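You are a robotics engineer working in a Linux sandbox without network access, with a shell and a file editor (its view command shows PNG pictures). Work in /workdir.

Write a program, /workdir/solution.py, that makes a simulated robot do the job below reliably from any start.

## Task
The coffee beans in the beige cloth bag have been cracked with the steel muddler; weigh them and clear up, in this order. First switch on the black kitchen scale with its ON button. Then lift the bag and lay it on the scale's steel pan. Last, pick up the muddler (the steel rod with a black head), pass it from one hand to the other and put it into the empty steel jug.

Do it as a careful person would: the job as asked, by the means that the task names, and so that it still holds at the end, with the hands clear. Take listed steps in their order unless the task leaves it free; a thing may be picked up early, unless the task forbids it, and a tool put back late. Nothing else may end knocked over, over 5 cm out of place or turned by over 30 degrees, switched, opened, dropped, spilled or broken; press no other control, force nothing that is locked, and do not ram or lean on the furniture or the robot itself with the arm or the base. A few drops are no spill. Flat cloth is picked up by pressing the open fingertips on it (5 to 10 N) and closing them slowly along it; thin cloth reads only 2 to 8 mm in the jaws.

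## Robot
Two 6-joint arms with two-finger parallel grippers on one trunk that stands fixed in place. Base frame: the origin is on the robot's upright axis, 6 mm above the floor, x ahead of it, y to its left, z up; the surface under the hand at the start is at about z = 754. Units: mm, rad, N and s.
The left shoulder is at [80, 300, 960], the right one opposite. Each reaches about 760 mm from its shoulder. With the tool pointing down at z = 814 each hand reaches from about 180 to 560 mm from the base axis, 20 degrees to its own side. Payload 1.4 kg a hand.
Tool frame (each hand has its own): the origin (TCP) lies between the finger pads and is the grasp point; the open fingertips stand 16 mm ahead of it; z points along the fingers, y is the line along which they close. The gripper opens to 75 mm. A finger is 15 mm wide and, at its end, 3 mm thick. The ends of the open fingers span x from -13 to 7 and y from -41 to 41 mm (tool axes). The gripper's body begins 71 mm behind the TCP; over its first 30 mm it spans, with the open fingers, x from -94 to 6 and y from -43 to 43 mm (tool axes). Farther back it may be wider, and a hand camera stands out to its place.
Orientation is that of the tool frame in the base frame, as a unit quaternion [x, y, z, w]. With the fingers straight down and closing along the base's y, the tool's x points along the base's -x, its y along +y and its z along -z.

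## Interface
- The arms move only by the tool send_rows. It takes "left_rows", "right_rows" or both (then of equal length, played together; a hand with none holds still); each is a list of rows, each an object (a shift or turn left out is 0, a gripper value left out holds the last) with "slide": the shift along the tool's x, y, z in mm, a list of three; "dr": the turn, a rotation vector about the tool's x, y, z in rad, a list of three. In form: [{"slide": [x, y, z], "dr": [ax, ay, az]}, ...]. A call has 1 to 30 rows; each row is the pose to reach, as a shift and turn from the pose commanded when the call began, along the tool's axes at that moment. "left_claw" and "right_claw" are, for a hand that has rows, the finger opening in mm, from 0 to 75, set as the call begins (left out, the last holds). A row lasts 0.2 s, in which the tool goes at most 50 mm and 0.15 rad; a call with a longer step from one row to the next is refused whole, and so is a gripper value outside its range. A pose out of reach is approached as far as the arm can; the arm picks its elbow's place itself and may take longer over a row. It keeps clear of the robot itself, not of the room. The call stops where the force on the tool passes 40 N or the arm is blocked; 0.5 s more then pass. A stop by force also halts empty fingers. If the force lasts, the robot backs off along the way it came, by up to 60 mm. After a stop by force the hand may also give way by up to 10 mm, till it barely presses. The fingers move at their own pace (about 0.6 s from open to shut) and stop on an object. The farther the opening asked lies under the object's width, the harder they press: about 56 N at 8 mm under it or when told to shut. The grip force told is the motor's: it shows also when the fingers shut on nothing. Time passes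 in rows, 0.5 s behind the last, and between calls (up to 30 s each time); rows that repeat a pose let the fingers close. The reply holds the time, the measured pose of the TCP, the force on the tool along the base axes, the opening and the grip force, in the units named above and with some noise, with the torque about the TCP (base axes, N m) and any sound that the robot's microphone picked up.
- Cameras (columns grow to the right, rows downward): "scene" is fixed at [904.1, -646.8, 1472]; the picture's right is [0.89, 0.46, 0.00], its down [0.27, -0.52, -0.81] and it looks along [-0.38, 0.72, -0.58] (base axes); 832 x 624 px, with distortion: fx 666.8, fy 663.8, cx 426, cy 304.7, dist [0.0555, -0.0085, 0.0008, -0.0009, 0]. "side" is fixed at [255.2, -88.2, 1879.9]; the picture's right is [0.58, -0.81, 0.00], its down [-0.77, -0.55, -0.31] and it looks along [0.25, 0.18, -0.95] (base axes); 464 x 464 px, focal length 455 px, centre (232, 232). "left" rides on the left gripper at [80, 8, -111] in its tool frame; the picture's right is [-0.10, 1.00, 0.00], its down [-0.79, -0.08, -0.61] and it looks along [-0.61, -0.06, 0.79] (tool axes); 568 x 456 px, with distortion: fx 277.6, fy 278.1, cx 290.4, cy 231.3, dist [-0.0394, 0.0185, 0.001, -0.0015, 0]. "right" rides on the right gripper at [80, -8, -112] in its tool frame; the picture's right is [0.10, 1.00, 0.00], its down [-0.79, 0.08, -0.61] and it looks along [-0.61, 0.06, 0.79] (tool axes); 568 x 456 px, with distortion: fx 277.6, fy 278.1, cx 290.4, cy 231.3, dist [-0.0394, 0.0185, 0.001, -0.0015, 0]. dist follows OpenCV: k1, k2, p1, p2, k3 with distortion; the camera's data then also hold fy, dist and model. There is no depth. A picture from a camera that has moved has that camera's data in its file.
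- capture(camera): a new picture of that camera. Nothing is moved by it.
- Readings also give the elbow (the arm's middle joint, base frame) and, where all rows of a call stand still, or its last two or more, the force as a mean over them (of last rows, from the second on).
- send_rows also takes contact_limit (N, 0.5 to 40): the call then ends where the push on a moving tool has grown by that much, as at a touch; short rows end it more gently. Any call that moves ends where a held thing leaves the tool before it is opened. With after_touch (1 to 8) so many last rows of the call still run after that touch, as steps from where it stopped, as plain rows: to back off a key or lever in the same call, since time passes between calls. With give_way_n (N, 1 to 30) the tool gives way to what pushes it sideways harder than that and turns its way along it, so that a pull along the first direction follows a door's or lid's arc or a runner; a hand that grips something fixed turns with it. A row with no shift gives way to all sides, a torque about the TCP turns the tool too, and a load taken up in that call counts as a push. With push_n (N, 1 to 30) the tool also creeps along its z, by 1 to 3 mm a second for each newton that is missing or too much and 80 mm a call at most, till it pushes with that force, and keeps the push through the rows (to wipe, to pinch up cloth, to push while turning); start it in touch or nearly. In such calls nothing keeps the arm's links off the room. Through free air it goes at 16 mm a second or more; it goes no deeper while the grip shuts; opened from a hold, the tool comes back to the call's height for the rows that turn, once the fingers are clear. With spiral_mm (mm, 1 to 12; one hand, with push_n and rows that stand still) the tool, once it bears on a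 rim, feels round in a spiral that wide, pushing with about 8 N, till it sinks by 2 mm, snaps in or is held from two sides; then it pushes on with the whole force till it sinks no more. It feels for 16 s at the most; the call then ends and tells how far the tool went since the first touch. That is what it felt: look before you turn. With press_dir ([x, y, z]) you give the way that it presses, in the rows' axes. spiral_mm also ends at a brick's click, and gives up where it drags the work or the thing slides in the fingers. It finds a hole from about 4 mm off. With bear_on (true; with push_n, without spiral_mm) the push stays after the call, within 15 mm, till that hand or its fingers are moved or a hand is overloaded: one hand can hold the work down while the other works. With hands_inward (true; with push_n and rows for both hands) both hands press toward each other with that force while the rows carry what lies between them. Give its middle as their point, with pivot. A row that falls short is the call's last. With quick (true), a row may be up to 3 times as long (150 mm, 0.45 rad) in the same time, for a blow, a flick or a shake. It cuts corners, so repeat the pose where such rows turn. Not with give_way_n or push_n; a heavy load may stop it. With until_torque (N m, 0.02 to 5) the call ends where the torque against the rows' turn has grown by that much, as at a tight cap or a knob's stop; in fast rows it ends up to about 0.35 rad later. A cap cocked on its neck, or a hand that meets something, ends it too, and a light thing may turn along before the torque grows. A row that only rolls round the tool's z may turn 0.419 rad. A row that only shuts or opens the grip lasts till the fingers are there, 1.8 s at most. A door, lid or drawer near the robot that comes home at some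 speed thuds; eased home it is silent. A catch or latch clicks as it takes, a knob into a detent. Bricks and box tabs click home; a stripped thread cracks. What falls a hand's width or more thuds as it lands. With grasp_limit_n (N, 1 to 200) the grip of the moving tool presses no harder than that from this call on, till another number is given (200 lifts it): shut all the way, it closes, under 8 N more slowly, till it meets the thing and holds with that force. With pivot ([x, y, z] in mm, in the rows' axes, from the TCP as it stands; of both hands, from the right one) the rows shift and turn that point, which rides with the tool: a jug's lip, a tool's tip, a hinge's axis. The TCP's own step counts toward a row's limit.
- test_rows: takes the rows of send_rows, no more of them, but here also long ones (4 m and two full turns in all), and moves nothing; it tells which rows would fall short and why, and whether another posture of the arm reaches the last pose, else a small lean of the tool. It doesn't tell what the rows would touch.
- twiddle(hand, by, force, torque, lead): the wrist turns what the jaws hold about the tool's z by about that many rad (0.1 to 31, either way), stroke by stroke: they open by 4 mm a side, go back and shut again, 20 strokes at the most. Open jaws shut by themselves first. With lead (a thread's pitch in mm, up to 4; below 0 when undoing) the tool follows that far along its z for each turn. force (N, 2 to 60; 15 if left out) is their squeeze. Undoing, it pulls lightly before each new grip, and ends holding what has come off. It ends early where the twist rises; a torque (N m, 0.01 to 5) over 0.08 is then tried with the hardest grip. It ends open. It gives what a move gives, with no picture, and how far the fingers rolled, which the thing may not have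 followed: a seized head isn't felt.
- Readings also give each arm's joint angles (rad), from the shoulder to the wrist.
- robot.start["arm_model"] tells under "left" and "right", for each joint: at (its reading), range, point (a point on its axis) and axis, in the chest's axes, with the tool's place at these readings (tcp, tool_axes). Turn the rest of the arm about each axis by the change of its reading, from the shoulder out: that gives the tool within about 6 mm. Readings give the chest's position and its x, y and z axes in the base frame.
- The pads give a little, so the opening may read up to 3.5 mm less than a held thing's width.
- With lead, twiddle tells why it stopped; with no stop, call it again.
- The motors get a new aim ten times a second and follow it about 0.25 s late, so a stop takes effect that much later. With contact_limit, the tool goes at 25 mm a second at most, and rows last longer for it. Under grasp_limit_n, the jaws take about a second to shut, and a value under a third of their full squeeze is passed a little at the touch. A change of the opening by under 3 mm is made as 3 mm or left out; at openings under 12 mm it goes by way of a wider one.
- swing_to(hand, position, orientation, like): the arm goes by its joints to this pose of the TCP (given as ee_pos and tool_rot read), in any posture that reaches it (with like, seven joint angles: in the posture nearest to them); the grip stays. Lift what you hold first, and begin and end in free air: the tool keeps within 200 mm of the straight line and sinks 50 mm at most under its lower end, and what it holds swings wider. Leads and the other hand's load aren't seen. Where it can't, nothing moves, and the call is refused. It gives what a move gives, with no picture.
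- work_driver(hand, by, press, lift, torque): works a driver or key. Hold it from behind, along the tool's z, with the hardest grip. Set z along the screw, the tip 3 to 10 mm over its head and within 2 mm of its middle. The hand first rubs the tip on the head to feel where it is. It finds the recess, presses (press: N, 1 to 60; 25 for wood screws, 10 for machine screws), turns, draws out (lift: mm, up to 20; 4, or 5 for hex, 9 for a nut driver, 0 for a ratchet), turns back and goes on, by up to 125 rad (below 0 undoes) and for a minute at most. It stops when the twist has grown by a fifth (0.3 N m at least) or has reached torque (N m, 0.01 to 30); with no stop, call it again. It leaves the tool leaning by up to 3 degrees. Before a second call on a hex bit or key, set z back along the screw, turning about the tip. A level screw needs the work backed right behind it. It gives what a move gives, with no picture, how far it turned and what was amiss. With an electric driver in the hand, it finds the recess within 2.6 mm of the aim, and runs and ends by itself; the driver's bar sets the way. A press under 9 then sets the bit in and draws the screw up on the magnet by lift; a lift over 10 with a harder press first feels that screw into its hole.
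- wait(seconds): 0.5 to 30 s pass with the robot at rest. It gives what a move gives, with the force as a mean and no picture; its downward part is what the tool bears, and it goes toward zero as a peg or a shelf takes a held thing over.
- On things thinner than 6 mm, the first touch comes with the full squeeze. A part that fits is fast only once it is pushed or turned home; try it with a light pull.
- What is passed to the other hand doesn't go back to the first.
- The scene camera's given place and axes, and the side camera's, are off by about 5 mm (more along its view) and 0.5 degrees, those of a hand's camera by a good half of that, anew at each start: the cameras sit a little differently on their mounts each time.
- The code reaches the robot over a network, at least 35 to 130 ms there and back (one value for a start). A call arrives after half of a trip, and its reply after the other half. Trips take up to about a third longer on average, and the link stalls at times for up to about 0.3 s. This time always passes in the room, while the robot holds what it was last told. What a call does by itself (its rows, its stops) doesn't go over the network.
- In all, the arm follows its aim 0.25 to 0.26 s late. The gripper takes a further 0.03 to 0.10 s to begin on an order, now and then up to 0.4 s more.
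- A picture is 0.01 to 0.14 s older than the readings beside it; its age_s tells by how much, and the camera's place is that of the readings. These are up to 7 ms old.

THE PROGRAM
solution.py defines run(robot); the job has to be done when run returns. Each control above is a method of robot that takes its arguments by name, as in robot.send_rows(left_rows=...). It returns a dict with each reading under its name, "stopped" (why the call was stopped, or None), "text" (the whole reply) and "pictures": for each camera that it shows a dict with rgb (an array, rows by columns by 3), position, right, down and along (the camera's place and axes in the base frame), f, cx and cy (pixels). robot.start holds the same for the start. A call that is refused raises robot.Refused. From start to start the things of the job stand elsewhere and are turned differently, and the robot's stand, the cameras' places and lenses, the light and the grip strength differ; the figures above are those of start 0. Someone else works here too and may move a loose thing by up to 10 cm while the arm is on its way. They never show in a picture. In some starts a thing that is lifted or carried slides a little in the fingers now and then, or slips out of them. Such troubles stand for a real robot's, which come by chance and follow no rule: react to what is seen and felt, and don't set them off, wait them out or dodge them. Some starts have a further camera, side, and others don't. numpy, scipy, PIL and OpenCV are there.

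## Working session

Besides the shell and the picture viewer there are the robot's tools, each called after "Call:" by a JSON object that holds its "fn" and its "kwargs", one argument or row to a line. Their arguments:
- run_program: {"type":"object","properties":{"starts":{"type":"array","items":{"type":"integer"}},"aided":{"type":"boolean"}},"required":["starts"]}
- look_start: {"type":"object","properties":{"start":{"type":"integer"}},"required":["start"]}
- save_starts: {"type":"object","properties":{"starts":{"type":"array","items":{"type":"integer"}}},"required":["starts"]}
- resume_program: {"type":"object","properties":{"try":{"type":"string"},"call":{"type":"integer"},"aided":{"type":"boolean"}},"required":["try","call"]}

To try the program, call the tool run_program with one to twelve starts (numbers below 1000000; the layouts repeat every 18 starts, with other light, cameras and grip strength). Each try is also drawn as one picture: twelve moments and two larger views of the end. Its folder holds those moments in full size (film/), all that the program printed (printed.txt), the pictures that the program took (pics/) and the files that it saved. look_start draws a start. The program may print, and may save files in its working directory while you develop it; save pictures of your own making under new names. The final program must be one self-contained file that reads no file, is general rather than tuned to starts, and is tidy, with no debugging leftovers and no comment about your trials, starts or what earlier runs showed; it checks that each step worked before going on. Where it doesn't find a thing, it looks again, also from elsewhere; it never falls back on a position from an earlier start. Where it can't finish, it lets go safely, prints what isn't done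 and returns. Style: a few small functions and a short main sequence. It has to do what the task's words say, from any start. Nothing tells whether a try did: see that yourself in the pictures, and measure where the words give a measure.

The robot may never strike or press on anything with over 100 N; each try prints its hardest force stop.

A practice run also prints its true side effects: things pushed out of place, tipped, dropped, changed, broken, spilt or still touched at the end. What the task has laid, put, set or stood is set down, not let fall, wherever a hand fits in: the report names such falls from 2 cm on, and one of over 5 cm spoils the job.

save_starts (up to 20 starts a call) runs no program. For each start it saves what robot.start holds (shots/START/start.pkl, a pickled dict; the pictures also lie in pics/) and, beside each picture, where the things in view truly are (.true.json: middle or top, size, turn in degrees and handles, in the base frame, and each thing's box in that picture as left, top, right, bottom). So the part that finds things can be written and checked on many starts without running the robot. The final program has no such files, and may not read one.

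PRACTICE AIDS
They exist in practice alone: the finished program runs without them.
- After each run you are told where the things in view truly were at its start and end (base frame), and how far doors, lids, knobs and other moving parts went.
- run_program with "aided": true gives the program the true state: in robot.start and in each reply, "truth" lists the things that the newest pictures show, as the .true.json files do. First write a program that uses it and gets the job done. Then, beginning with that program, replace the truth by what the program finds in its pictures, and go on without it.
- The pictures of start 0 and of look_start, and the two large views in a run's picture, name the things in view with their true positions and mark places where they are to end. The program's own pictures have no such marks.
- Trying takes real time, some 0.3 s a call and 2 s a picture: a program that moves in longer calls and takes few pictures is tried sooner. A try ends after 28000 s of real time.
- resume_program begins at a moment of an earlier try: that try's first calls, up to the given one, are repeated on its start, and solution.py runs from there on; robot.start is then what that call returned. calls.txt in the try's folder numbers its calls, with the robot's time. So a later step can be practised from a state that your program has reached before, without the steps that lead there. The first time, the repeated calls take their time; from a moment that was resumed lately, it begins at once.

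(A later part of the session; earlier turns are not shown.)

Call:
{"fn": "run_program", "kwargs": {
  "starts": [348,366,353,371,339,357,375,340,358,343,350,351]
}}

```text
start 348: the program ran to its end; ended at 356 s after 190 calls; force stops 0; side effects: none; picture: runs/039_start348/film.png
truly, at the start (base frame, mm): power button middle [279.0, -149.0, 782.0], slid to -0.0 (shut 0.0, open 1.0); cloth bag middle [734.0, -390.0, 796.0]; scale pan top [308.0, -263.0, 789.0], turned -142.0 degrees; steel muddler middle [180.0, -487.0, 778.0], turned -142.0 degrees; steel milk jug middle [426.0, -89.0, 820.0], turned 98.0 degrees; kitchen scale middle [290.0, -239.0, 777.0], turned -142.0 degrees; tare button middle [204.0, -208.0, 782.0], slid to -0.0 (shut 0.0, open 1.0); clear plastic cup middle [484.0, -598.0, 815.0], turned -122.0 degrees; round wooden board middle [705.0, -437.0, 778.0], turned -142.0 degrees; drawstring middle [742.0, -290.0, 773.0]; filter plate middle [459.0, -717.0, 887.0], turned -142.0 degrees; measuring jug middle [453.0, -698.0, 824.0], turned 108.0 degrees; coffee drip filter middle [459.0, -717.0, 931.0], turned -142.0 degrees; filter lid middle [459.0, -717.0, 987.0], turned -142.0 degrees
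truly, at the end (base frame, mm): power button middle [279.0, -149.0, 782.0], slid to -0.0 (shut 0.0, open 1.0); cloth bag middle [298.0, -270.0, 805.0]; scale pan top [308.0, -263.0, 789.0], turned -142.0 degrees; steel muddler middle [412.0, -94.0, 874.0], turned -130.0 degrees; steel milk jug middle [426.0, -89.0, 820.0], turned 98.0 degrees; kitchen scale middle [290.0, -239.0, 777.0], turned -142.0 degrees; tare button middle [204.0, -208.0, 782.0], slid to -0.0 (shut 0.0, open 1.0); drawstring middle [394.0, -243.0, 781.0]; clear plastic cup middle [484.0, -598.0, 815.0], turned -122.0 degrees; filter lid middle [459.0, -717.0, 987.0], turned -142.0 degrees; coffee drip filter middle [459.0, -717.0, 931.0], turned -142.0 degrees; filter plate middle [459.0, -717.0, 887.0], turned -142.0 degrees; measuring jug middle [453.0, -698.0, 824.0], turned 108.0 degrees; blue-handled spoon middle [148.0, -804.0, 853.0], turned 38.0 degrees; grey plastic tub middle [31.0, -736.0, 826.0], turned -142.0 degrees
truly, parts that move: power button slides from 0 (shut) to 1 (open) mm: -0 at the start, -0 to 1.2 on the way, -0 at the end; tare button slides from 0 (shut) to 1 (open) mm: -0 at the start, -0 to -0 on the way, -0 at the end; wire clasp turns from 0 (shut) to 100 (open) degrees: -0 at the start, -0 to -0 on the way, -0 at the end; swing stopper turns from 0 (shut) to 110 (open) degrees: 0 at the start, 0 to 0 on the way, 0 at the end; frother button slides from 0 (shut) to 1 (open) mm: -0 at the start, -0 to -0 on the way, -0 at the end
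Done.

start 366: the program ran to its end; ended at 353 s after 196 calls; force stops 0; side effects: none; picture: runs/039_start366/film.png
truly, at the start (base frame, mm): power button middle [279.0, -149.0, 782.0], slid to -0.0 (shut 0.0, open 1.0); cloth bag middle [734.0, -390.0, 796.0]; scale pan top [308.0, -263.0, 789.0], turned -142.0 degrees; steel muddler middle [180.0, -487.0, 778.0], turned -142.0 degrees; steel milk jug middle [426.0, -89.0, 820.0], turned 98.0 degrees; kitchen scale middle [290.0, -239.0, 777.0], turned -142.0 degrees; tare button middle [204.0, -208.0, 782.0], slid to -0.0 (shut 0.0, open 1.0); clear plastic cup middle [484.0, -598.0, 815.0], turned -122.0 degrees; round wooden board middle [705.0, -437.0, 778.0], turned -142.0 degrees; drawstring middle [742.0, -290.0, 773.0]; filter plate middle [459.0, -717.0, 887.0], turned -142.0 degrees; measuring jug middle [453.0, -698.0, 824.0], turned 108.0 degrees; coffee drip filter middle [459.0, -717.0, 931.0], turned -142.0 degrees; filter lid middle [459.0, -717.0, 987.0], turned -142.0 degrees
truly, at the end (base frame, mm): power button middle [279.0, -149.0, 782.0], slid to -0.0 (shut 0.0, open 1.0); cloth bag middle [296.0, -266.0, 806.0]; scale pan top [308.0, -263.0, 789.0], turned -142.0 degrees; steel muddler middle [412.0, -95.0, 874.0], turned -126.0 degrees; steel milk jug middle [426.0, -89.0, 820.0], turned 98.0 degrees; kitchen scale middle [290.0, -239.0, 777.0], turned -142.0 degrees; tare button middle [204.0, -208.0, 782.0], slid to -0.0 (shut 0.0, open 1.0); drawstring middle [383.0, -225.0, 781.0]; clear plastic cup middle [484.0, -598.0, 815.0], turned -122.0 degrees; filter lid middle [459.0, -717.0, 987.0], turned -142.0 degrees; coffee drip filter middle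 [459.0, -717.0, 931.0], turned -142.0 degrees; filter plate middle [459.0, -717.0, 887.0], turned -142.0 degrees; measuring jug middle [453.0, -698.0, 824.0], turned 108.0 degrees; blue-handled spoon middle [148.0, -804.0, 853.0], turned 38.0 degrees; grey plastic tub middle [31.0, -736.0, 826.0], turned -142.0 degrees
truly, parts that move: power button slides from 0 (shut) to 1 (open) mm: -0 at the start, -0 to 1.2 on the way, -0 at the end; tare button slides from 0 (shut) to 1 (open) mm: -0 at the start, -0 to -0 on the way, -0 at the end; wire clasp turns from 0 (shut) to 100 (open) degrees: -0 at the start, -0 to -0 on the way, -0 at the end; swing stopper turns from 0 (shut) to 110 (open) degrees: 0 at the start, 0 to 0 on the way, 0 at the end; frother button slides from 0 (shut) to 1 (open) mm: -0 at the start, -0 to -0 on the way, -0 at the end
Done.

start 353: the program ran to its end; ended at 338 s after 186 calls; force stops 0; side effects: none; picture: runs/039_start353/film.png
truly, at the start (base frame, mm): power button middle [274.0, -147.0, 771.0], slid to -0.0 (shut 0.0, open 1.0); cloth bag middle [770.0, -285.0, 785.0]; scale pan top [327.0, -253.0, 778.0], turned -129.0 degrees; steel muddler middle [249.0, -499.0, 767.0], turned -129.0 degrees; steel milk jug middle [554.0, 35.0, 809.0], turned 12.0 degrees; kitchen scale middle [304.0, -234.0, 766.0], turned -129.0 degrees; tare button middle [213.0, -222.0, 771.0], slid to -0.0 (shut 0.0, open 1.0); clear plastic cup middle [570.0, -542.0, 804.0], turned -109.0 degrees; round wooden board middle [752.0, -338.0, 767.0], turned -129.0 degrees; drawstring middle [756.0, -186.0, 762.0]; filter plate middle [572.0, -663.0, 876.0], turned -129.0 degrees; coffee drip filter middle [572.0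, -663.0, 920.0], turned -129.0 degrees; measuring jug middle [562.0, -647.0, 813.0], turned 121.0 degrees; filter lid middle [572.0, -663.0, 976.0], turned -129.0 degrees
truly, at the end (base frame, mm): power button middle [274.0, -147.0, 771.0], slid to -0.0 (shut 0.0, open 1.0); cloth bag middle [326.0, -262.0, 794.0]; scale pan top [327.0, -253.0, 778.0], turned -129.0 degrees; steel muddler middle [515.0, 36.0, 863.0], turned -118.0 degrees; steel milk jug middle [554.0, 35.0, 809.0], turned 12.0 degrees; tare button middle [213.0, -222.0, 771.0], slid to -0.0 (shut 0.0, open 1.0); kitchen scale middle [304.0, -234.0, 766.0], turned -129.0 degrees; drawstring middle [402.0, -209.0, 770.0]; clear plastic cup middle [570.0, -542.0, 804.0], turned -109.0 degrees; filter lid middle [572.0, -663.0, 976.0], turned -129.0 degrees; grey plastic tub middle [157.0, -775.0, 815.0], turned -129.0 degrees; coffee drip filter middle [572.0, -663.0, 920.0], turned -129.0 degrees; filter plate middle [572.0, -663.0, 876.0], turned -129.0 degrees; blue-handled spoon middle [287.0, -815.0, 842.0], turned 51.0 degrees
truly, parts that move: power button slides from 0 (shut) to 1 (open) mm: -0 at the start, -0 to 1.2 on the way, -0 at the end; tare button slides from 0 (shut) to 1 (open) mm: -0 at the start, -0 to -0 on the way, -0 at the end; wire clasp turns from 0 (shut) to 100 (open) degrees: -0 at the start, -0 to -0 on the way, -0 at the end; swing stopper turns from 0 (shut) to 110 (open) degrees: 0 at the start, 0 to 0 on the way, 0 at the end; frother button slides from 0 (shut) to 1 (open) mm: -0 at the start, -0 to -0 on the way, -0 at the end
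Done.

start 371: the program ran to its end; ended at 332 s after 182 calls; force stops 0; side effects: none; picture: runs/039_start371/film.png
truly, at the start (base frame, mm): power button middle [274.0, -147.0, 771.0], slid to -0.0 (shut 0.0, open 1.0); cloth bag middle [770.0, -285.0, 785.0]; scale pan top [327.0, -253.0, 778.0], turned -129.0 degrees; steel muddler middle [249.0, -499.0, 767.0], turned -129.0 degrees; steel milk jug middle [554.0, 35.0, 809.0], turned 12.0 degrees; kitchen scale middle [304.0, -234.0, 766.0], turned -129.0 degrees; tare button middle [213.0, -222.0, 771.0], slid to -0.0 (shut 0.0, open 1.0); clear plastic cup middle [570.0, -542.0, 804.0], turned -109.0 degrees; round wooden board middle [752.0, -338.0, 767.0], turned -129.0 degrees; drawstring middle [756.0, -186.0, 762.0]; filter plate middle [572.0, -663.0, 876.0], turned -129.0 degrees; coffee drip filter middle [572.0, -663.0, 920.0], turned -129.0 degrees; measuring jug middle [562.0, -647.0, 813.0], turned 121.0 degrees; filter lid middle [572.0, -663.0, 976.0], turned -129.0 degrees
truly, at the end (base frame, mm): power button middle [274.0, -147.0, 771.0], slid to -0.0 (shut 0.0, open 1.0); cloth bag middle [317.0, -265.0, 795.0]; scale pan top [327.0, -253.0, 778.0], turned -129.0 degrees; steel muddler middle [517.0, 40.0, 864.0], turned -98.0 degrees; steel milk jug middle [554.0, 35.0, 809.0], turned 12.0 degrees; tare button middle [213.0, -222.0, 771.0], slid to -0.0 (shut 0.0, open 1.0); kitchen scale middle [304.0, -234.0, 766.0], turned -129.0 degrees; drawstring middle [401.0, -210.0, 770.0]; clear plastic cup middle [570.0, -542.0, 804.0], turned -109.0 degrees; filter lid middle [572.0, -663.0, 976.0], turned -129.0 degrees; grey plastic tub middle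 [157.0, -775.0, 815.0], turned -129.0 degrees; coffee drip filter middle [572.0, -663.0, 920.0], turned -129.0 degrees; filter plate middle [572.0, -663.0, 876.0], turned -129.0 degrees; blue-handled spoon middle [287.0, -815.0, 842.0], turned 51.0 degrees
truly, parts that move: power button slides from 0 (shut) to 1 (open) mm: -0 at the start, -0 to 0.8 on the way, -0 at the end; tare button slides from 0 (shut) to 1 (open) mm: -0 at the start, -0 to -0 on the way, -0 at the end; wire clasp turns from 0 (shut) to 100 (open) degrees: -0 at the start, -0 to -0 on the way, -0 at the end; swing stopper turns from 0 (shut) to 110 (open) degrees: 0 at the start, 0 to 0 on the way, 0 at the end; frother button slides from 0 (shut) to 1 (open) mm: -0 at the start, -0 to -0 on the way, -0 at the end
Done.

start 339: the program ran to its end; ended at 318 s after 192 calls; force stops 0; side effects: none; picture: runs/039_start339/film.png
truly, at the start (base frame, mm): power button middle [340.0, -122.0, 775.0], slid to -0.0 (shut 0.0, open 1.0); cloth bag middle [829.0, -285.0, 789.0]; scale pan top [388.0, -230.0, 782.0], turned -132.0 degrees; steel muddler middle [297.0, -471.0, 771.0], turned -132.0 degrees; steel milk jug middle [541.0, 16.0, 813.0], turned -172.0 degrees; kitchen scale middle [366.0, -210.0, 770.0], turned -132.0 degrees; tare button middle [276.0, -193.0, 775.0], slid to -0.0 (shut 0.0, open 1.0); clear plastic cup middle [615.0, -531.0, 807.0], turned -112.0 degrees; filter plate middle [611.0, -652.0, 880.0], turned -132.0 degrees; coffee drip filter middle [611.0, -652.0, 923.0], turned -132.0 degrees; measuring jug middle [602.0, -635.0, 817.0], turned 118.0 degrees; filter lid middle [611.0, -652.0, 980.0], turned -132.0 degrees; round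 wooden board middle [808.0, -337.0, 771.0], turned -132.0 degrees
truly, at the end (base frame, mm): power button middle [340.0, -122.0, 775.0], slid to -0.0 (shut 0.0, open 1.0); cloth bag middle [384.0, -223.0, 796.0]; scale pan top [388.0, -230.0, 782.0], turned -132.0 degrees; steel muddler middle [542.0, 31.0, 867.0], turned -96.0 degrees; steel milk jug middle [541.0, 16.0, 813.0], turned -172.0 degrees; tare button middle [276.0, -193.0, 775.0], slid to -0.0 (shut 0.0, open 1.0); kitchen scale middle [366.0, -210.0, 770.0], turned -132.0 degrees; drawstring middle [439.0, -152.0, 768.0]; grey plastic tub middle [191.0, -742.0, 819.0], turned -132.0 degrees; blue-handled spoon middle [319.0, -789.0, 846.0], turned 48.0 degrees; long steel spoon middle [279.0, -803.0, 826.0], turned -132.0 degrees; clear plastic cup middle [615.0, -531.0, 807.0], turned -112.0 degrees; filter lid middle [611.0, -652.0, 980.0], turned -132.0 degrees
truly, parts that move: power button slides from 0 (shut) to 1 (open) mm: -0 at the start, -0 to 1.2 on the way, -0 at the end; tare button slides from 0 (shut) to 1 (open) mm: -0 at the start, -0 to -0 on the way, -0 at the end; wire clasp turns from 0 (shut) to 100 (open) degrees: -0 at the start, -0 to -0 on the way, -0 at the end; swing stopper turns from 0 (shut) to 110 (open) degrees: 0 at the start, 0 to 0 on the way, 0 at the end; frother button slides from 0 (shut) to 1 (open) mm: -0 at the start, -0 to -0 on the way, -0 at the end
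Done.

start 357: the program ran to its end; ended at 350 s after 202 calls; force stops 0; side effects: none; picture: runs/039_start357/film.png
truly, at the start (base frame, mm): power button middle [340.0, -122.0, 775.0], slid to -0.0 (shut 0.0, open 1.0); cloth bag middle [829.0, -285.0, 789.0]; scale pan top [388.0, -230.0, 782.0], turned -132.0 degrees; steel muddler middle [297.0, -471.0, 771.0], turned -132.0 degrees; steel milk jug middle [541.0, 16.0, 813.0], turned -172.0 degrees; kitchen scale middle [366.0, -210.0, 770.0], turned -132.0 degrees; tare button middle [276.0, -193.0, 775.0], slid to -0.0 (shut 0.0, open 1.0); clear plastic cup middle [615.0, -531.0, 807.0], turned -112.0 degrees; filter plate middle [611.0, -652.0, 880.0], turned -132.0 degrees; coffee drip filter middle [611.0, -652.0, 923.0], turned -132.0 degrees; measuring jug middle [602.0, -635.0, 817.0], turned 118.0 degrees; filter lid middle [611.0, -652.0, 980.0], turned -132.0 degrees; round wooden board middle [808.0, -337.0, 771.0], turned -132.0 degrees
truly, at the end (base frame, mm): power button middle [340.0, -122.0, 775.0], slid to -0.0 (shut 0.0, open 1.0); cloth bag middle [371.0, -249.0, 798.0]; scale pan top [388.0, -230.0, 782.0], turned -132.0 degrees; steel muddler middle [541.0, 30.0, 867.0], turned -94.0 degrees; steel milk jug middle [541.0, 17.0, 813.0], turned -172.0 degrees; tare button middle [276.0, -193.0, 775.0], slid to -0.0 (shut 0.0, open 1.0); kitchen scale middle [366.0, -210.0, 770.0], turned -132.0 degrees; drawstring middle [441.0, -190.0, 789.0]; grey plastic tub middle [191.0, -742.0, 819.0], turned -132.0 degrees; blue-handled spoon middle [319.0, -789.0, 846.0], turned 48.0 degrees; clear plastic cup middle [615.0, -531.0, 807.0], turned -112.0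 degrees; filter lid middle [611.0, -652.0, 980.0], turned -132.0 degrees
truly, parts that move: power button slides from 0 (shut) to 1 (open) mm: -0 at the start, -0 to 1.1 on the way, -0 at the end; tare button slides from 0 (shut) to 1 (open) mm: -0 at the start, -0 to -0 on the way, -0 at the end; wire clasp turns from 0 (shut) to 100 (open) degrees: -0 at the start, -0 to -0 on the way, -0 at the end; swing stopper turns from 0 (shut) to 110 (open) degrees: 0 at the start, 0 to 0 on the way, 0 at the end; frother button slides from 0 (shut) to 1 (open) mm: -0 at the start, -0 to -0 on the way, -0 at the end
Done.

start 375: the program ran to its end; ended at 329 s after 191 calls; force stops 0; side effects: none; picture: runs/039_start375/film.png
truly, at the start (base frame, mm): power button middle [340.0, -122.0, 775.0], slid to -0.0 (shut 0.0, open 1.0); cloth bag middle [829.0, -285.0, 789.0]; scale pan top [388.0, -230.0, 782.0], turned -132.0 degrees; steel muddler middle [297.0, -471.0, 771.0], turned -132.0 degrees; steel milk jug middle [541.0, 16.0, 813.0], turned -172.0 degrees; kitchen scale middle [366.0, -210.0, 770.0], turned -132.0 degrees; tare button middle [276.0, -193.0, 775.0], slid to -0.0 (shut 0.0, open 1.0); clear plastic cup middle [615.0, -531.0, 807.0], turned -112.0 degrees; filter plate middle [611.0, -652.0, 880.0], turned -132.0 degrees; coffee drip filter middle [611.0, -652.0, 923.0], turned -132.0 degrees; measuring jug middle [602.0, -635.0, 817.0], turned 118.0 degrees; filter lid middle [611.0, -652.0, 980.0], turned -132.0 degrees; round wooden board middle [808.0, -337.0, 771.0], turned -132.0 degrees
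truly, at the end (base frame, mm): power button middle [340.0, -122.0, 775.0], slid to -0.0 (shut 0.0, open 1.0); cloth bag middle [381.0, -222.0, 795.0]; scale pan top [388.0, -230.0, 782.0], turned -132.0 degrees; steel muddler middle [540.0, 26.0, 867.0], turned -100.0 degrees; steel milk jug middle [541.0, 16.0, 813.0], turned -172.0 degrees; tare button middle [276.0, -193.0, 775.0], slid to -0.0 (shut 0.0, open 1.0); kitchen scale middle [366.0, -210.0, 770.0], turned -132.0 degrees; grey plastic tub middle [191.0, -742.0, 819.0], turned -132.0 degrees; drawstring middle [430.0, -144.0, 767.0]; blue-handled spoon middle [319.0, -789.0, 846.0], turned 48.0 degrees; clear plastic cup middle [615.0, -531.0, 807.0], turned -112.0 degrees; filter lid middle [611.0, -652.0, 980.0], turned -132.0 degrees
truly, parts that move: power button slides from 0 (shut) to 1 (open) mm: -0 at the start, -0 to 1.2 on the way, -0 at the end; tare button slides from 0 (shut) to 1 (open) mm: -0 at the start, -0 to -0 on the way, -0 at the end; wire clasp turns from 0 (shut) to 100 (open) degrees: -0 at the start, -0 to -0 on the way, -0 at the end; swing stopper turns from 0 (shut) to 110 (open) degrees: 0 at the start, 0 to 0 on the way, 0 at the end; frother button slides from 0 (shut) to 1 (open) mm: -0 at the start, -0 to -0 on the way, -0 at the end
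weigh_bag: the right arm fell short
Done.

start 340: the program ran to its end; ended at 344 s after 192 calls; force stops 0; side effects: none; picture: runs/039_start340/film.png
truly, at the start (base frame, mm): power button middle [274.0, -199.0, 783.0], slid to -0.0 (shut 0.0, open 1.0); cloth bag middle [750.0, -396.0, 797.0]; scale pan top [314.0, -310.0, 790.0], turned -136.0 degrees; steel muddler middle [207.0, -545.0, 779.0], turned -136.0 degrees; steel milk jug middle [606.0, -56.0, 821.0], turned -169.0 degrees; kitchen scale middle [293.0, -288.0, 778.0], turned -136.0 degrees; tare button middle [205.0, -265.0, 783.0], slid to -0.0 (shut 0.0, open 1.0); clear plastic cup middle [520.0, -627.0, 816.0], turned -116.0 degrees; drawstring middle [748.0, -296.0, 774.0]; round wooden board middle [725.0, -446.0, 779.0], turned -136.0 degrees
truly, at the end (base frame, mm): power button middle [274.0, -199.0, 783.0], slid to -0.0 (shut 0.0, open 1.0); cloth bag middle [303.0, -313.0, 807.0]; scale pan top [314.0, -310.0, 790.0], turned -136.0 degrees; steel muddler middle [606.0, -45.0, 874.0], turned -111.0 degrees; steel milk jug middle [606.0, -56.0, 821.0], turned -169.0 degrees; kitchen scale middle [293.0, -288.0, 778.0], turned -136.0 degrees; tare button middle [205.0, -265.0, 783.0], slid to -0.0 (shut 0.0, open 1.0); drawstring middle [388.0, -266.0, 781.0]; clear plastic cup middle [520.0, -627.0, 816.0], turned -116.0 degrees; filter lid middle [507.0, -747.0, 988.0], turned -136.0 degrees; coffee drip filter middle [507.0, -747.0, 932.0], turned -136.0 degrees
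truly, parts that move: power button slides from 0 (shut) to 1 (open) mm: -0 at the start, -0 to 1.2 on the way, -0 at the end; tare button slides from 0 (shut) to 1 (open) mm: -0 at the start, -0 to -0 on the way, -0 at the end; wire clasp turns from 0 (shut) to 100 (open) degrees: -0 at the start, -0 to -0 on the way, -0 at the end; swing stopper turns from 0 (shut) to 110 (open) degrees: 0 at the start, 0 to 0 on the way, 0 at the end; frother button slides from 0 (shut) to 1 (open) mm: -0 at the start, -0 to -0 on the way, -0 at the end
switch_on: the scale seems to have been moved
Done.

start 358: the program ran to its end; ended at 357 s after 197 calls; force stops 0; side effects: none; picture: runs/039_start358/film.png
truly, at the start (base frame, mm): power button middle [274.0, -199.0, 783.0], slid to -0.0 (shut 0.0, open 1.0); cloth bag middle [750.0, -396.0, 797.0]; scale pan top [314.0, -310.0, 790.0], turned -136.0 degrees; steel muddler middle [207.0, -545.0, 779.0], turned -136.0 degrees; steel milk jug middle [606.0, -56.0, 821.0], turned -169.0 degrees; kitchen scale middle [293.0, -288.0, 778.0], turned -136.0 degrees; tare button middle [205.0, -265.0, 783.0], slid to -0.0 (shut 0.0, open 1.0); clear plastic cup middle [520.0, -627.0, 816.0], turned -116.0 degrees; drawstring middle [748.0, -296.0, 774.0]; round wooden board middle [725.0, -446.0, 779.0], turned -136.0 degrees
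truly, at the end (base frame, mm): power button middle [274.0, -199.0, 783.0], slid to -0.0 (shut 0.0, open 1.0); cloth bag middle [299.0, -316.0, 807.0]; scale pan top [314.0, -310.0, 790.0], turned -136.0 degrees; steel muddler middle [604.0, -47.0, 874.0], turned -112.0 degrees; steel milk jug middle [606.0, -56.0, 821.0], turned -169.0 degrees; kitchen scale middle [293.0, -288.0, 778.0], turned -136.0 degrees; tare button middle [205.0, -265.0, 783.0], slid to -0.0 (shut 0.0, open 1.0); drawstring middle [392.0, -272.0, 783.0]; clear plastic cup middle [520.0, -627.0, 816.0], turned -116.0 degrees; filter lid middle [507.0, -747.0, 988.0], turned -136.0 degrees; coffee drip filter middle [507.0, -747.0, 932.0], turned -136.0 degrees
truly, parts that move: power button slides from 0 (shut) to 1 (open) mm: -0 at the start, -0 to 1.2 on the way, -0 at the end; tare button slides from 0 (shut) to 1 (open) mm: -0 at the start, -0 to -0 on the way, -0 at the end; wire clasp turns from 0 (shut) to 100 (open) degrees: -0 at the start, -0 to -0 on the way, -0 at the end; swing stopper turns from 0 (shut) to 110 (open) degrees: 0 at the start, 0 to 0 on the way, 0 at the end; frother button slides from 0 (shut) to 1 (open) mm: -0 at the start, -0 to -0 on the way, -0 at the end
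Done.

start 343: the program ran to its end; ended at 362 s after 203 calls; force stops 0; side effects: none; picture: runs/039_start343/film.png
truly, at the start (base frame, mm): power button middle [274.0, -172.0, 767.0], slid to -0.0 (shut 0.0, open 1.0); cloth bag middle [740.0, 47.0, 781.0]; scale pan top [383.0, -217.0, 775.0], turned -88.0 degrees; steel muddler middle [484.0, -454.0, 763.0], turned -88.0 degrees; steel milk jug middle [360.0, 173.0, 806.0], turned -161.0 degrees; kitchen scale middle [353.0, -218.0, 763.0], turned -88.0 degrees; tare button middle [276.0, -268.0, 767.0], slid to -0.0 (shut 0.0, open 1.0); milk frother middle [694.0, 358.0, 773.0], turned -66.0 degrees; frother button middle [709.0, 360.0, 786.0], slid to -0.0 (shut 0.0, open 1.0); drawstring middle [665.0, 113.0, 758.0]; clear plastic cup middle [756.0, -278.0, 800.0], turned -68.0 degrees; phone middle [726.0, 443.0, 788.0], turned -38.0 degrees; brown pot lid middle [697.0, 590.0, 817.0], turned -48.0 degrees; small brown pot middle [700.0, 600.0, 790.0], turned -88.0 degrees; sealed cup sleeve middle [777.0, 507.0, 933.0], turned -88.0 degrees; steel saucer middle [700.0, 586.0, 764.0], turned -88.0 degrees
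truly, at the end (base frame, mm): power button middle [274.0, -172.0, 767.0], slid to -0.0 (shut 0.0, open 1.0); cloth bag middle [379.0, -248.0, 792.0]; scale pan top [383.0, -217.0, 775.0], turned -88.0 degrees; steel muddler middle [357.0, 189.0, 860.0], turned -91.0 degrees; steel milk jug middle [359.0, 173.0, 806.0], turned -162.0 degrees; tare button middle [276.0, -268.0, 767.0], slid to -0.0 (shut 0.0, open 1.0); kitchen scale middle [353.0, -218.0, 763.0], turned -88.0 degrees; drawstring middle [319.0, -178.0, 780.0]
truly, parts that move: power button slides from 0 (shut) to 1 (open) mm: -0 at the start, -0 to 1.2 on the way, -0 at the end; tare button slides from 0 (shut) to 1 (open) mm: -0 at the start, -0 to -0 on the way, -0 at the end; frother button slides from 0 (shut) to 1 (open) mm: -0 at the start, -0 to -0 on the way, -0 at the end; swing stopper turns from 0 (shut) to 110 (open) degrees: 0 at the start, 0 to 0 on the way, 0 at the end; wire clasp turns from 0 (shut) to 100 (open) degrees: -0 at the start, -0 to -0 on the way, -0 at the end
Done.

start 350: the program ran to its end; ended at 340 s after 200 calls; force stops 0; side effects: none; picture: runs/039_start350/film.png
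truly, at the start (base frame, mm): power button middle [188.0, 334.0, 782.0], slid to -0.0 (shut 0.0, open 1.0); cloth bag middle [408.0, 799.0, 795.0]; scale pan top [301.0, 368.0, 789.0], turned -49.0 degrees; steel muddler middle [530.0, 250.0, 777.0], turned -49.0 degrees; steel milk jug middle [78.0, 577.0, 820.0], turned -143.0 degrees; kitchen scale middle [278.0, 349.0, 777.0], turned -49.0 degrees; tare button middle [251.0, 261.0, 782.0], slid to -0.0 (shut 0.0, open 1.0); tall glass middle [681.0, -282.0, 840.0], turned -49.0 degrees; clear plastic cup middle [627.0, 559.0, 814.0], turned -29.0 degrees; filter plate middle [747.0, 540.0, 887.0], turned -49.0 degrees; measuring jug middle [729.0, 533.0, 824.0], turned -159.0 degrees; coffee drip filter middle [747.0, 540.0, 930.0], turned -49.0 degrees; filter lid middle [747.0, 540.0, 987.0], turned -49.0 degrees; grey plastic tub middle [786.0, 112.0, 826.0], turned -49.0 degrees
truly, at the end (base frame, mm): power button middle [188.0, 334.0, 782.0], slid to -0.0 (shut 0.0, open 1.0); cloth bag middle [302.0, 355.0, 805.0]; scale pan top [301.0, 368.0, 789.0], turned -49.0 degrees; steel muddler middle [91.0, 569.0, 869.0], turned -1.0 degrees; steel milk jug middle [78.0, 576.0, 820.0], turned -143.0 degrees; kitchen scale middle [278.0, 349.0, 777.0], turned -49.0 degrees
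truly, parts that move: power button slides from 0 (shut) to 1 (open) mm: -0 at the start, -0 to 1.2 on the way, -0 at the end; tare button slides from 0 (shut) to 1 (open) mm: -0 at the start, -0 to -0 on the way, -0 at the end; wire clasp turns from 0 (shut) to 100 (open) degrees: -0 at the start, -0 to -0 on the way, -0 at the end; swing stopper turns from 0 (shut) to 110 (open) degrees: 0 at the start, 0 to 0 on the way, 0 at the end; whisk turns from 0 (shut) to 360 (open) degrees: 0.1 at the start, 0.1 to 0.1 on the way, 0.1 at the end
Done.

start 351: the program ran to its end; ended at 433 s after 254 calls; force stops 0; side effects: none; picture: runs/039_start351/film.png
truly, at the start (base frame, mm): power button middle [273.0, -173.0, 773.0], slid to -0.0 (shut 0.0, open 1.0); cloth bag middle [742.0, -386.0, 787.0]; scale pan top [309.0, -286.0, 781.0], turned -138.0 degrees; steel muddler middle [194.0, -517.0, 769.0], turned -138.0 degrees; steel milk jug middle [431.0, -194.0, 812.0], turned -55.0 degrees; kitchen scale middle [289.0, -263.0, 769.0], turned -138.0 degrees; tare button middle [202.0, -237.0, 773.0], slid to -0.0 (shut 0.0, open 1.0); clear plastic cup middle [505.0, -609.0, 806.0], turned -118.0 degrees; drawstring middle [744.0, -286.0, 764.0]; round wooden board middle [716.0, -435.0, 769.0], turned -138.0 degrees; filter plate middle [488.0, -729.0, 879.0], turned -138.0 degrees; coffee drip filter middle [488.0, -729.0, 922.0], turned -138.0 degrees; measuring jug middle [480.0, -711.0, 815.0], turned 112.0 degrees; filter lid middle [488.0, -729.0, 978.0], turned -138.0 degrees
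truly, at the end (base frame, mm): power button middle [273.0, -173.0, 773.0], slid to -0.0 (shut 0.0, open 1.0); cloth bag middle [295.0, -268.0, 796.0]; scale pan top [310.0, -286.0, 781.0], turned -138.0 degrees; steel muddler middle [408.0, -160.0, 859.0], turned -90.0 degrees; steel milk jug middle [431.0, -194.0, 812.0], turned -55.0 degrees; kitchen scale middle [289.0, -263.0, 769.0], turned -138.0 degrees; clear plastic cup middle [505.0, -609.0, 806.0], turned -118.0 degrees; filter lid middle [488.0, -729.0, 978.0], turned -138.0 degrees; coffee drip filter middle [488.0, -729.0, 922.0], turned -138.0 degrees; filter plate middle [488.0, -729.0, 879.0], turned -138.0 degrees; measuring jug middle [480.0, -711.0, 815.0], turned 112.0 degrees
truly, parts that move: power button slides from 0 (shut) to 1 (open) mm: -0 at the start, -0 to 1.2 on the way, -0 at the end; tare button slides from 0 (shut) to 1 (open) mm: -0 at the start, -0 to -0 on the way, -0 at the end; wire clasp turns from 0 (shut) to 100 (open) degrees: -0 at the start, -0 to -0 on the way, -0 at the end; swing stopper turns from 0 (shut) to 110 (open) degrees: 0 at the start, 0 to 0 on the way, 0 at the end; frother button slides from 0 (shut) to 1 (open) mm: -0 at the start, -0 to -0 on the way, -0 at the end
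weigh_bag: the bag lies off the middle of the pan
Done.
```

```bash
cd /workdir/dev; export OMP_NUM_THREADS=1; python3 m7.py 348 366 353 371 339 357 375 340 358 343 350 351
```

```text
(no output)
```

View /workdir/out/z.png

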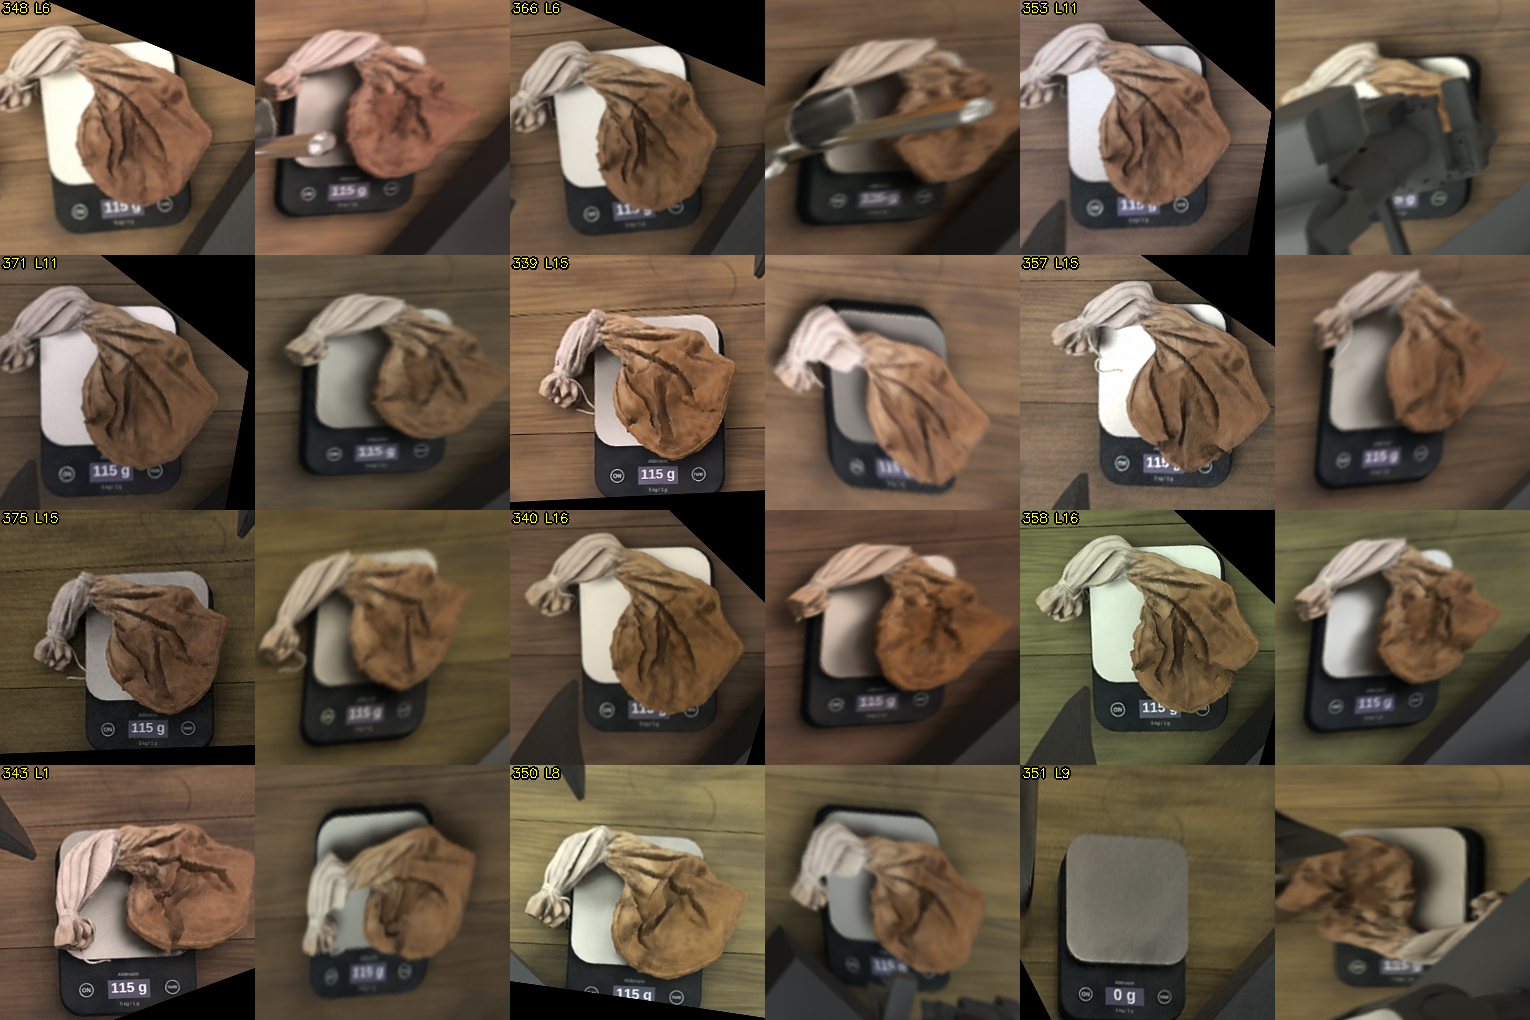

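```bash
cd /workdir; cat dev/m2.py; sed -n 62,160p runs/039_start351/calls.txt | cut -c1-70 | awk '{printf "%s | ", $0} NR%3==0{print ""}'; echo; grep -n -B6 -A4 swing runs/039_start375/calls.txt | cut -c1-220
```

```text
"""m2.py W run:call,call ... -> the program's pictures by call number"""
import sys,glob,cv2,numpy as np
W=int(sys.argv[1]); w=min(568,1600//W); ims=[]
for a in sys.argv[2:]:
    r,cs=a.split(':'); run=sorted(glob.glob('/workdir/runs/*%s'%r))[-1]
    L=[l.split() for l in open(run+'/calls.txt')]; caps=[int(l[0]) for l in L if l[-1]=='capture']
    fs=[f for f in sorted(glob.glob(run+'/pics/*.png')) if not f.split('/')[-1].startswith('000')]
    assert len(fs)==len(caps),(len(fs),len(caps))
    for c in cs.split(','):
        f=fs[caps.index(int(c))]
        im=cv2.resize(cv2.imread(f),(w,w*4//5),interpolation=cv2.INTER_AREA); cv2.putText(im,r[-3:]+' c'+c+' '+f.split('/')[-1][4:-4],(5,18),0,.55,(0,0,255),2); ims.append(im)
while len(ims)%W: ims.append(ims[0]*0)
cv2.imwrite('/workdir/out/z.png',np.vstack([np.hstack(ims[i:i+W]) for i in range(0,len(ims),W)]))
62 139.8 s capture | 63 142.2 s send_rows | 64 143.0 s send_rows | 
65 144.3 s send_rows | 66 144.4 s capture | 67 144.7 s capture | 
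68 144.9 s capture | 69 145.4 s capture | 70 146.6 s send_rows | 
71 150.1 s send_rows | 72 152.8 s send_rows | 73 152.9 s capture | 
74 157.6 s send_rows | 75 157.7 s capture | 76 159.2 s send_rows | 
77 163.6 s send_rows | 78 163.7 s capture | 79 164.0 s capture | 
80 164.3 s capture | 81 164.7 s capture | 82 166.9 s send_rows | 
83 167.7 s send_rows | 84 168.7 s send_rows | 85 169.5 s send_rows | 
86 170.3 s send_rows | 87 171.1 s send_rows | 88 171.9 s send_rows | 
89 173.6 s send_rows | 90 174.4 s send_rows | 91 175.3 s send_rows | 
92 176.2 s send_rows | 93 177.1 s send_rows | 94 177.9 s send_rows | 
95 179.5 s send_rows | 96 180.3 s send_rows | 97 181.1 s send_rows | 
98 181.9 s send_rows | 99 182.0 s capture | 100 182.4 s capture | 
101 182.7 s capture | 102 183.1 s capture | 103 187.3 s send_rows | 
104 190.0 s send_rows | 105 196.6 s send_rows | 106 203.7 s send_rows | 
107 204.7 s send_rows | 108 210.8 s send_rows | 109 210.9 s capture | 
110 211.3 s capture | 111 211.4 s capture | 112 211.7 s capture | 
113 211.9 s capture | 114 212.2 s capture | 115 214.2 s send_rows | 
116 215.0 s send_rows | 117 216.4 s send_rows | 118 216.6 s capture | 
119 216.8 s capture | 120 217.1 s capture | 121 217.4 s capture | 
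122 219.6 s send_rows | 123 221.0 s send_rows | 124 222.0 s send_rows | 
125 224.4 s send_rows | 126 224.6 s capture | 127 226.6 s send_rows | 
128 232.3 s send_rows | 129 236.6 s send_rows | 130 236.7 s capture | 
131 239.8 s send_rows | 132 240.0 s capture | 133 241.6 s send_rows | 
134 244.6 s send_rows | 135 244.7 s capture | 136 245.3 s capture | 
137 245.8 s capture | 138 246.2 s capture | 139 248.6 s send_rows | 
140 249.4 s send_rows | 141 250.2 s send_rows | 142 251.1 s send_rows | 
143 252.7 s send_rows | 144 253.5 s send_rows | 145 254.4 s send_rows | 
146 255.2 s send_rows | 147 256.0 s send_rows | 148 257.4 s send_rows | 
149 258.3 s send_rows | 150 258.4 s capture | 151 259.0 s capture | 
152 259.4 s capture | 153 259.9 s capture | 154 262.2 s send_rows | 
155 264.3 s send_rows | 156 269.3 s send_rows | 157 272.1 s send_rows | 
158 278.2 s send_rows | 159 278.3 s capture | 160 278.8 s capture | 
```

```bash
cd /workdir; sed -n 160,190p runs/039_start351/calls.txt | awk '{printf "%s %s | ", $1,$4}'; echo; sed -n 60,125p runs/039_start375/calls.txt | awk '{printf "%s %s %s | ", $1,$2,$4}'; echo; grep -v 'capture$\|send_rows$' runs/039_start375/calls.txt; python3 dev/m2.py 4 351:126,130,132,135,136,150,151,160
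```

```text
160 capture | 161 capture | 162 capture | 163 capture | 164 capture | 165 send_rows | 166 send_rows | 167 send_rows | 168 capture | 169 capture | 170 capture | 171 capture | 172 send_rows | 173 send_rows | 174 send_rows | 175 send_rows | 176 capture | 177 send_rows | 178 send_rows | 179 send_rows | 180 capture | 181 send_rows | 182 capture | 183 send_rows | 184 send_rows | 185 send_rows | 186 capture | 187 send_rows | 188 send_rows | 189 send_rows | 190 capture | 
60 127.2 send_rows | 61 129.9 send_rows | 62 130.0 capture | 63 135.0 send_rows | 64 135.1 capture | 65 137.4 send_rows | 66 141.7 send_rows | 67 141.8 capture | 68 142.0 capture | 69 142.3 capture | 70 142.6 capture | 71 144.8 send_rows | 72 145.7 send_rows | 73 146.5 send_rows | 74 147.3 send_rows | 75 148.2 send_rows | 76 149.1 send_rows | 77 150.0 send_rows | 78 151.6 send_rows | 79 152.3 send_rows | 80 153.2 send_rows | 81 154.2 send_rows | 82 155.0 send_rows | 83 155.7 send_rows | 84 156.5 send_rows | 85 157.9 send_rows | 86 158.8 send_rows | 87 159.5 send_rows | 88 159.6 capture | 89 159.9 capture | 90 160.1 capture | 91 160.4 capture | 92 165.2 send_rows | 93 168.1 send_rows | 94 174.6 send_rows | 95 181.3 send_rows | 96 187.8 send_rows | 97 187.8 capture | 98 188.1 capture | 99 188.2 capture | 100 188.4 capture | 101 188.6 capture | 102 188.8 capture | 103 190.8 send_rows | 104 191.5 send_rows | 105 192.9 send_rows | 106 193.0 capture | 107 193.2 capture | 108 193.4 capture | 109 193.7 capture | 110 195.8 send_rows | 111 196.8 send_rows | 112 197.8 send_rows | 113 200.1 send_rows | 114 200.2 capture | 115 201.8 send_rows | 116 208.2 send_rows | 117 211.4 send_rows | 118 211.5 capture | 119 216.8 send_rows | 120 216.9 capture | 121 221.2 send_rows | 122 227.3 send_rows | 123 227.4 capture |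 124 234.2 send_rows | 125 237.6 send_rows | 
```

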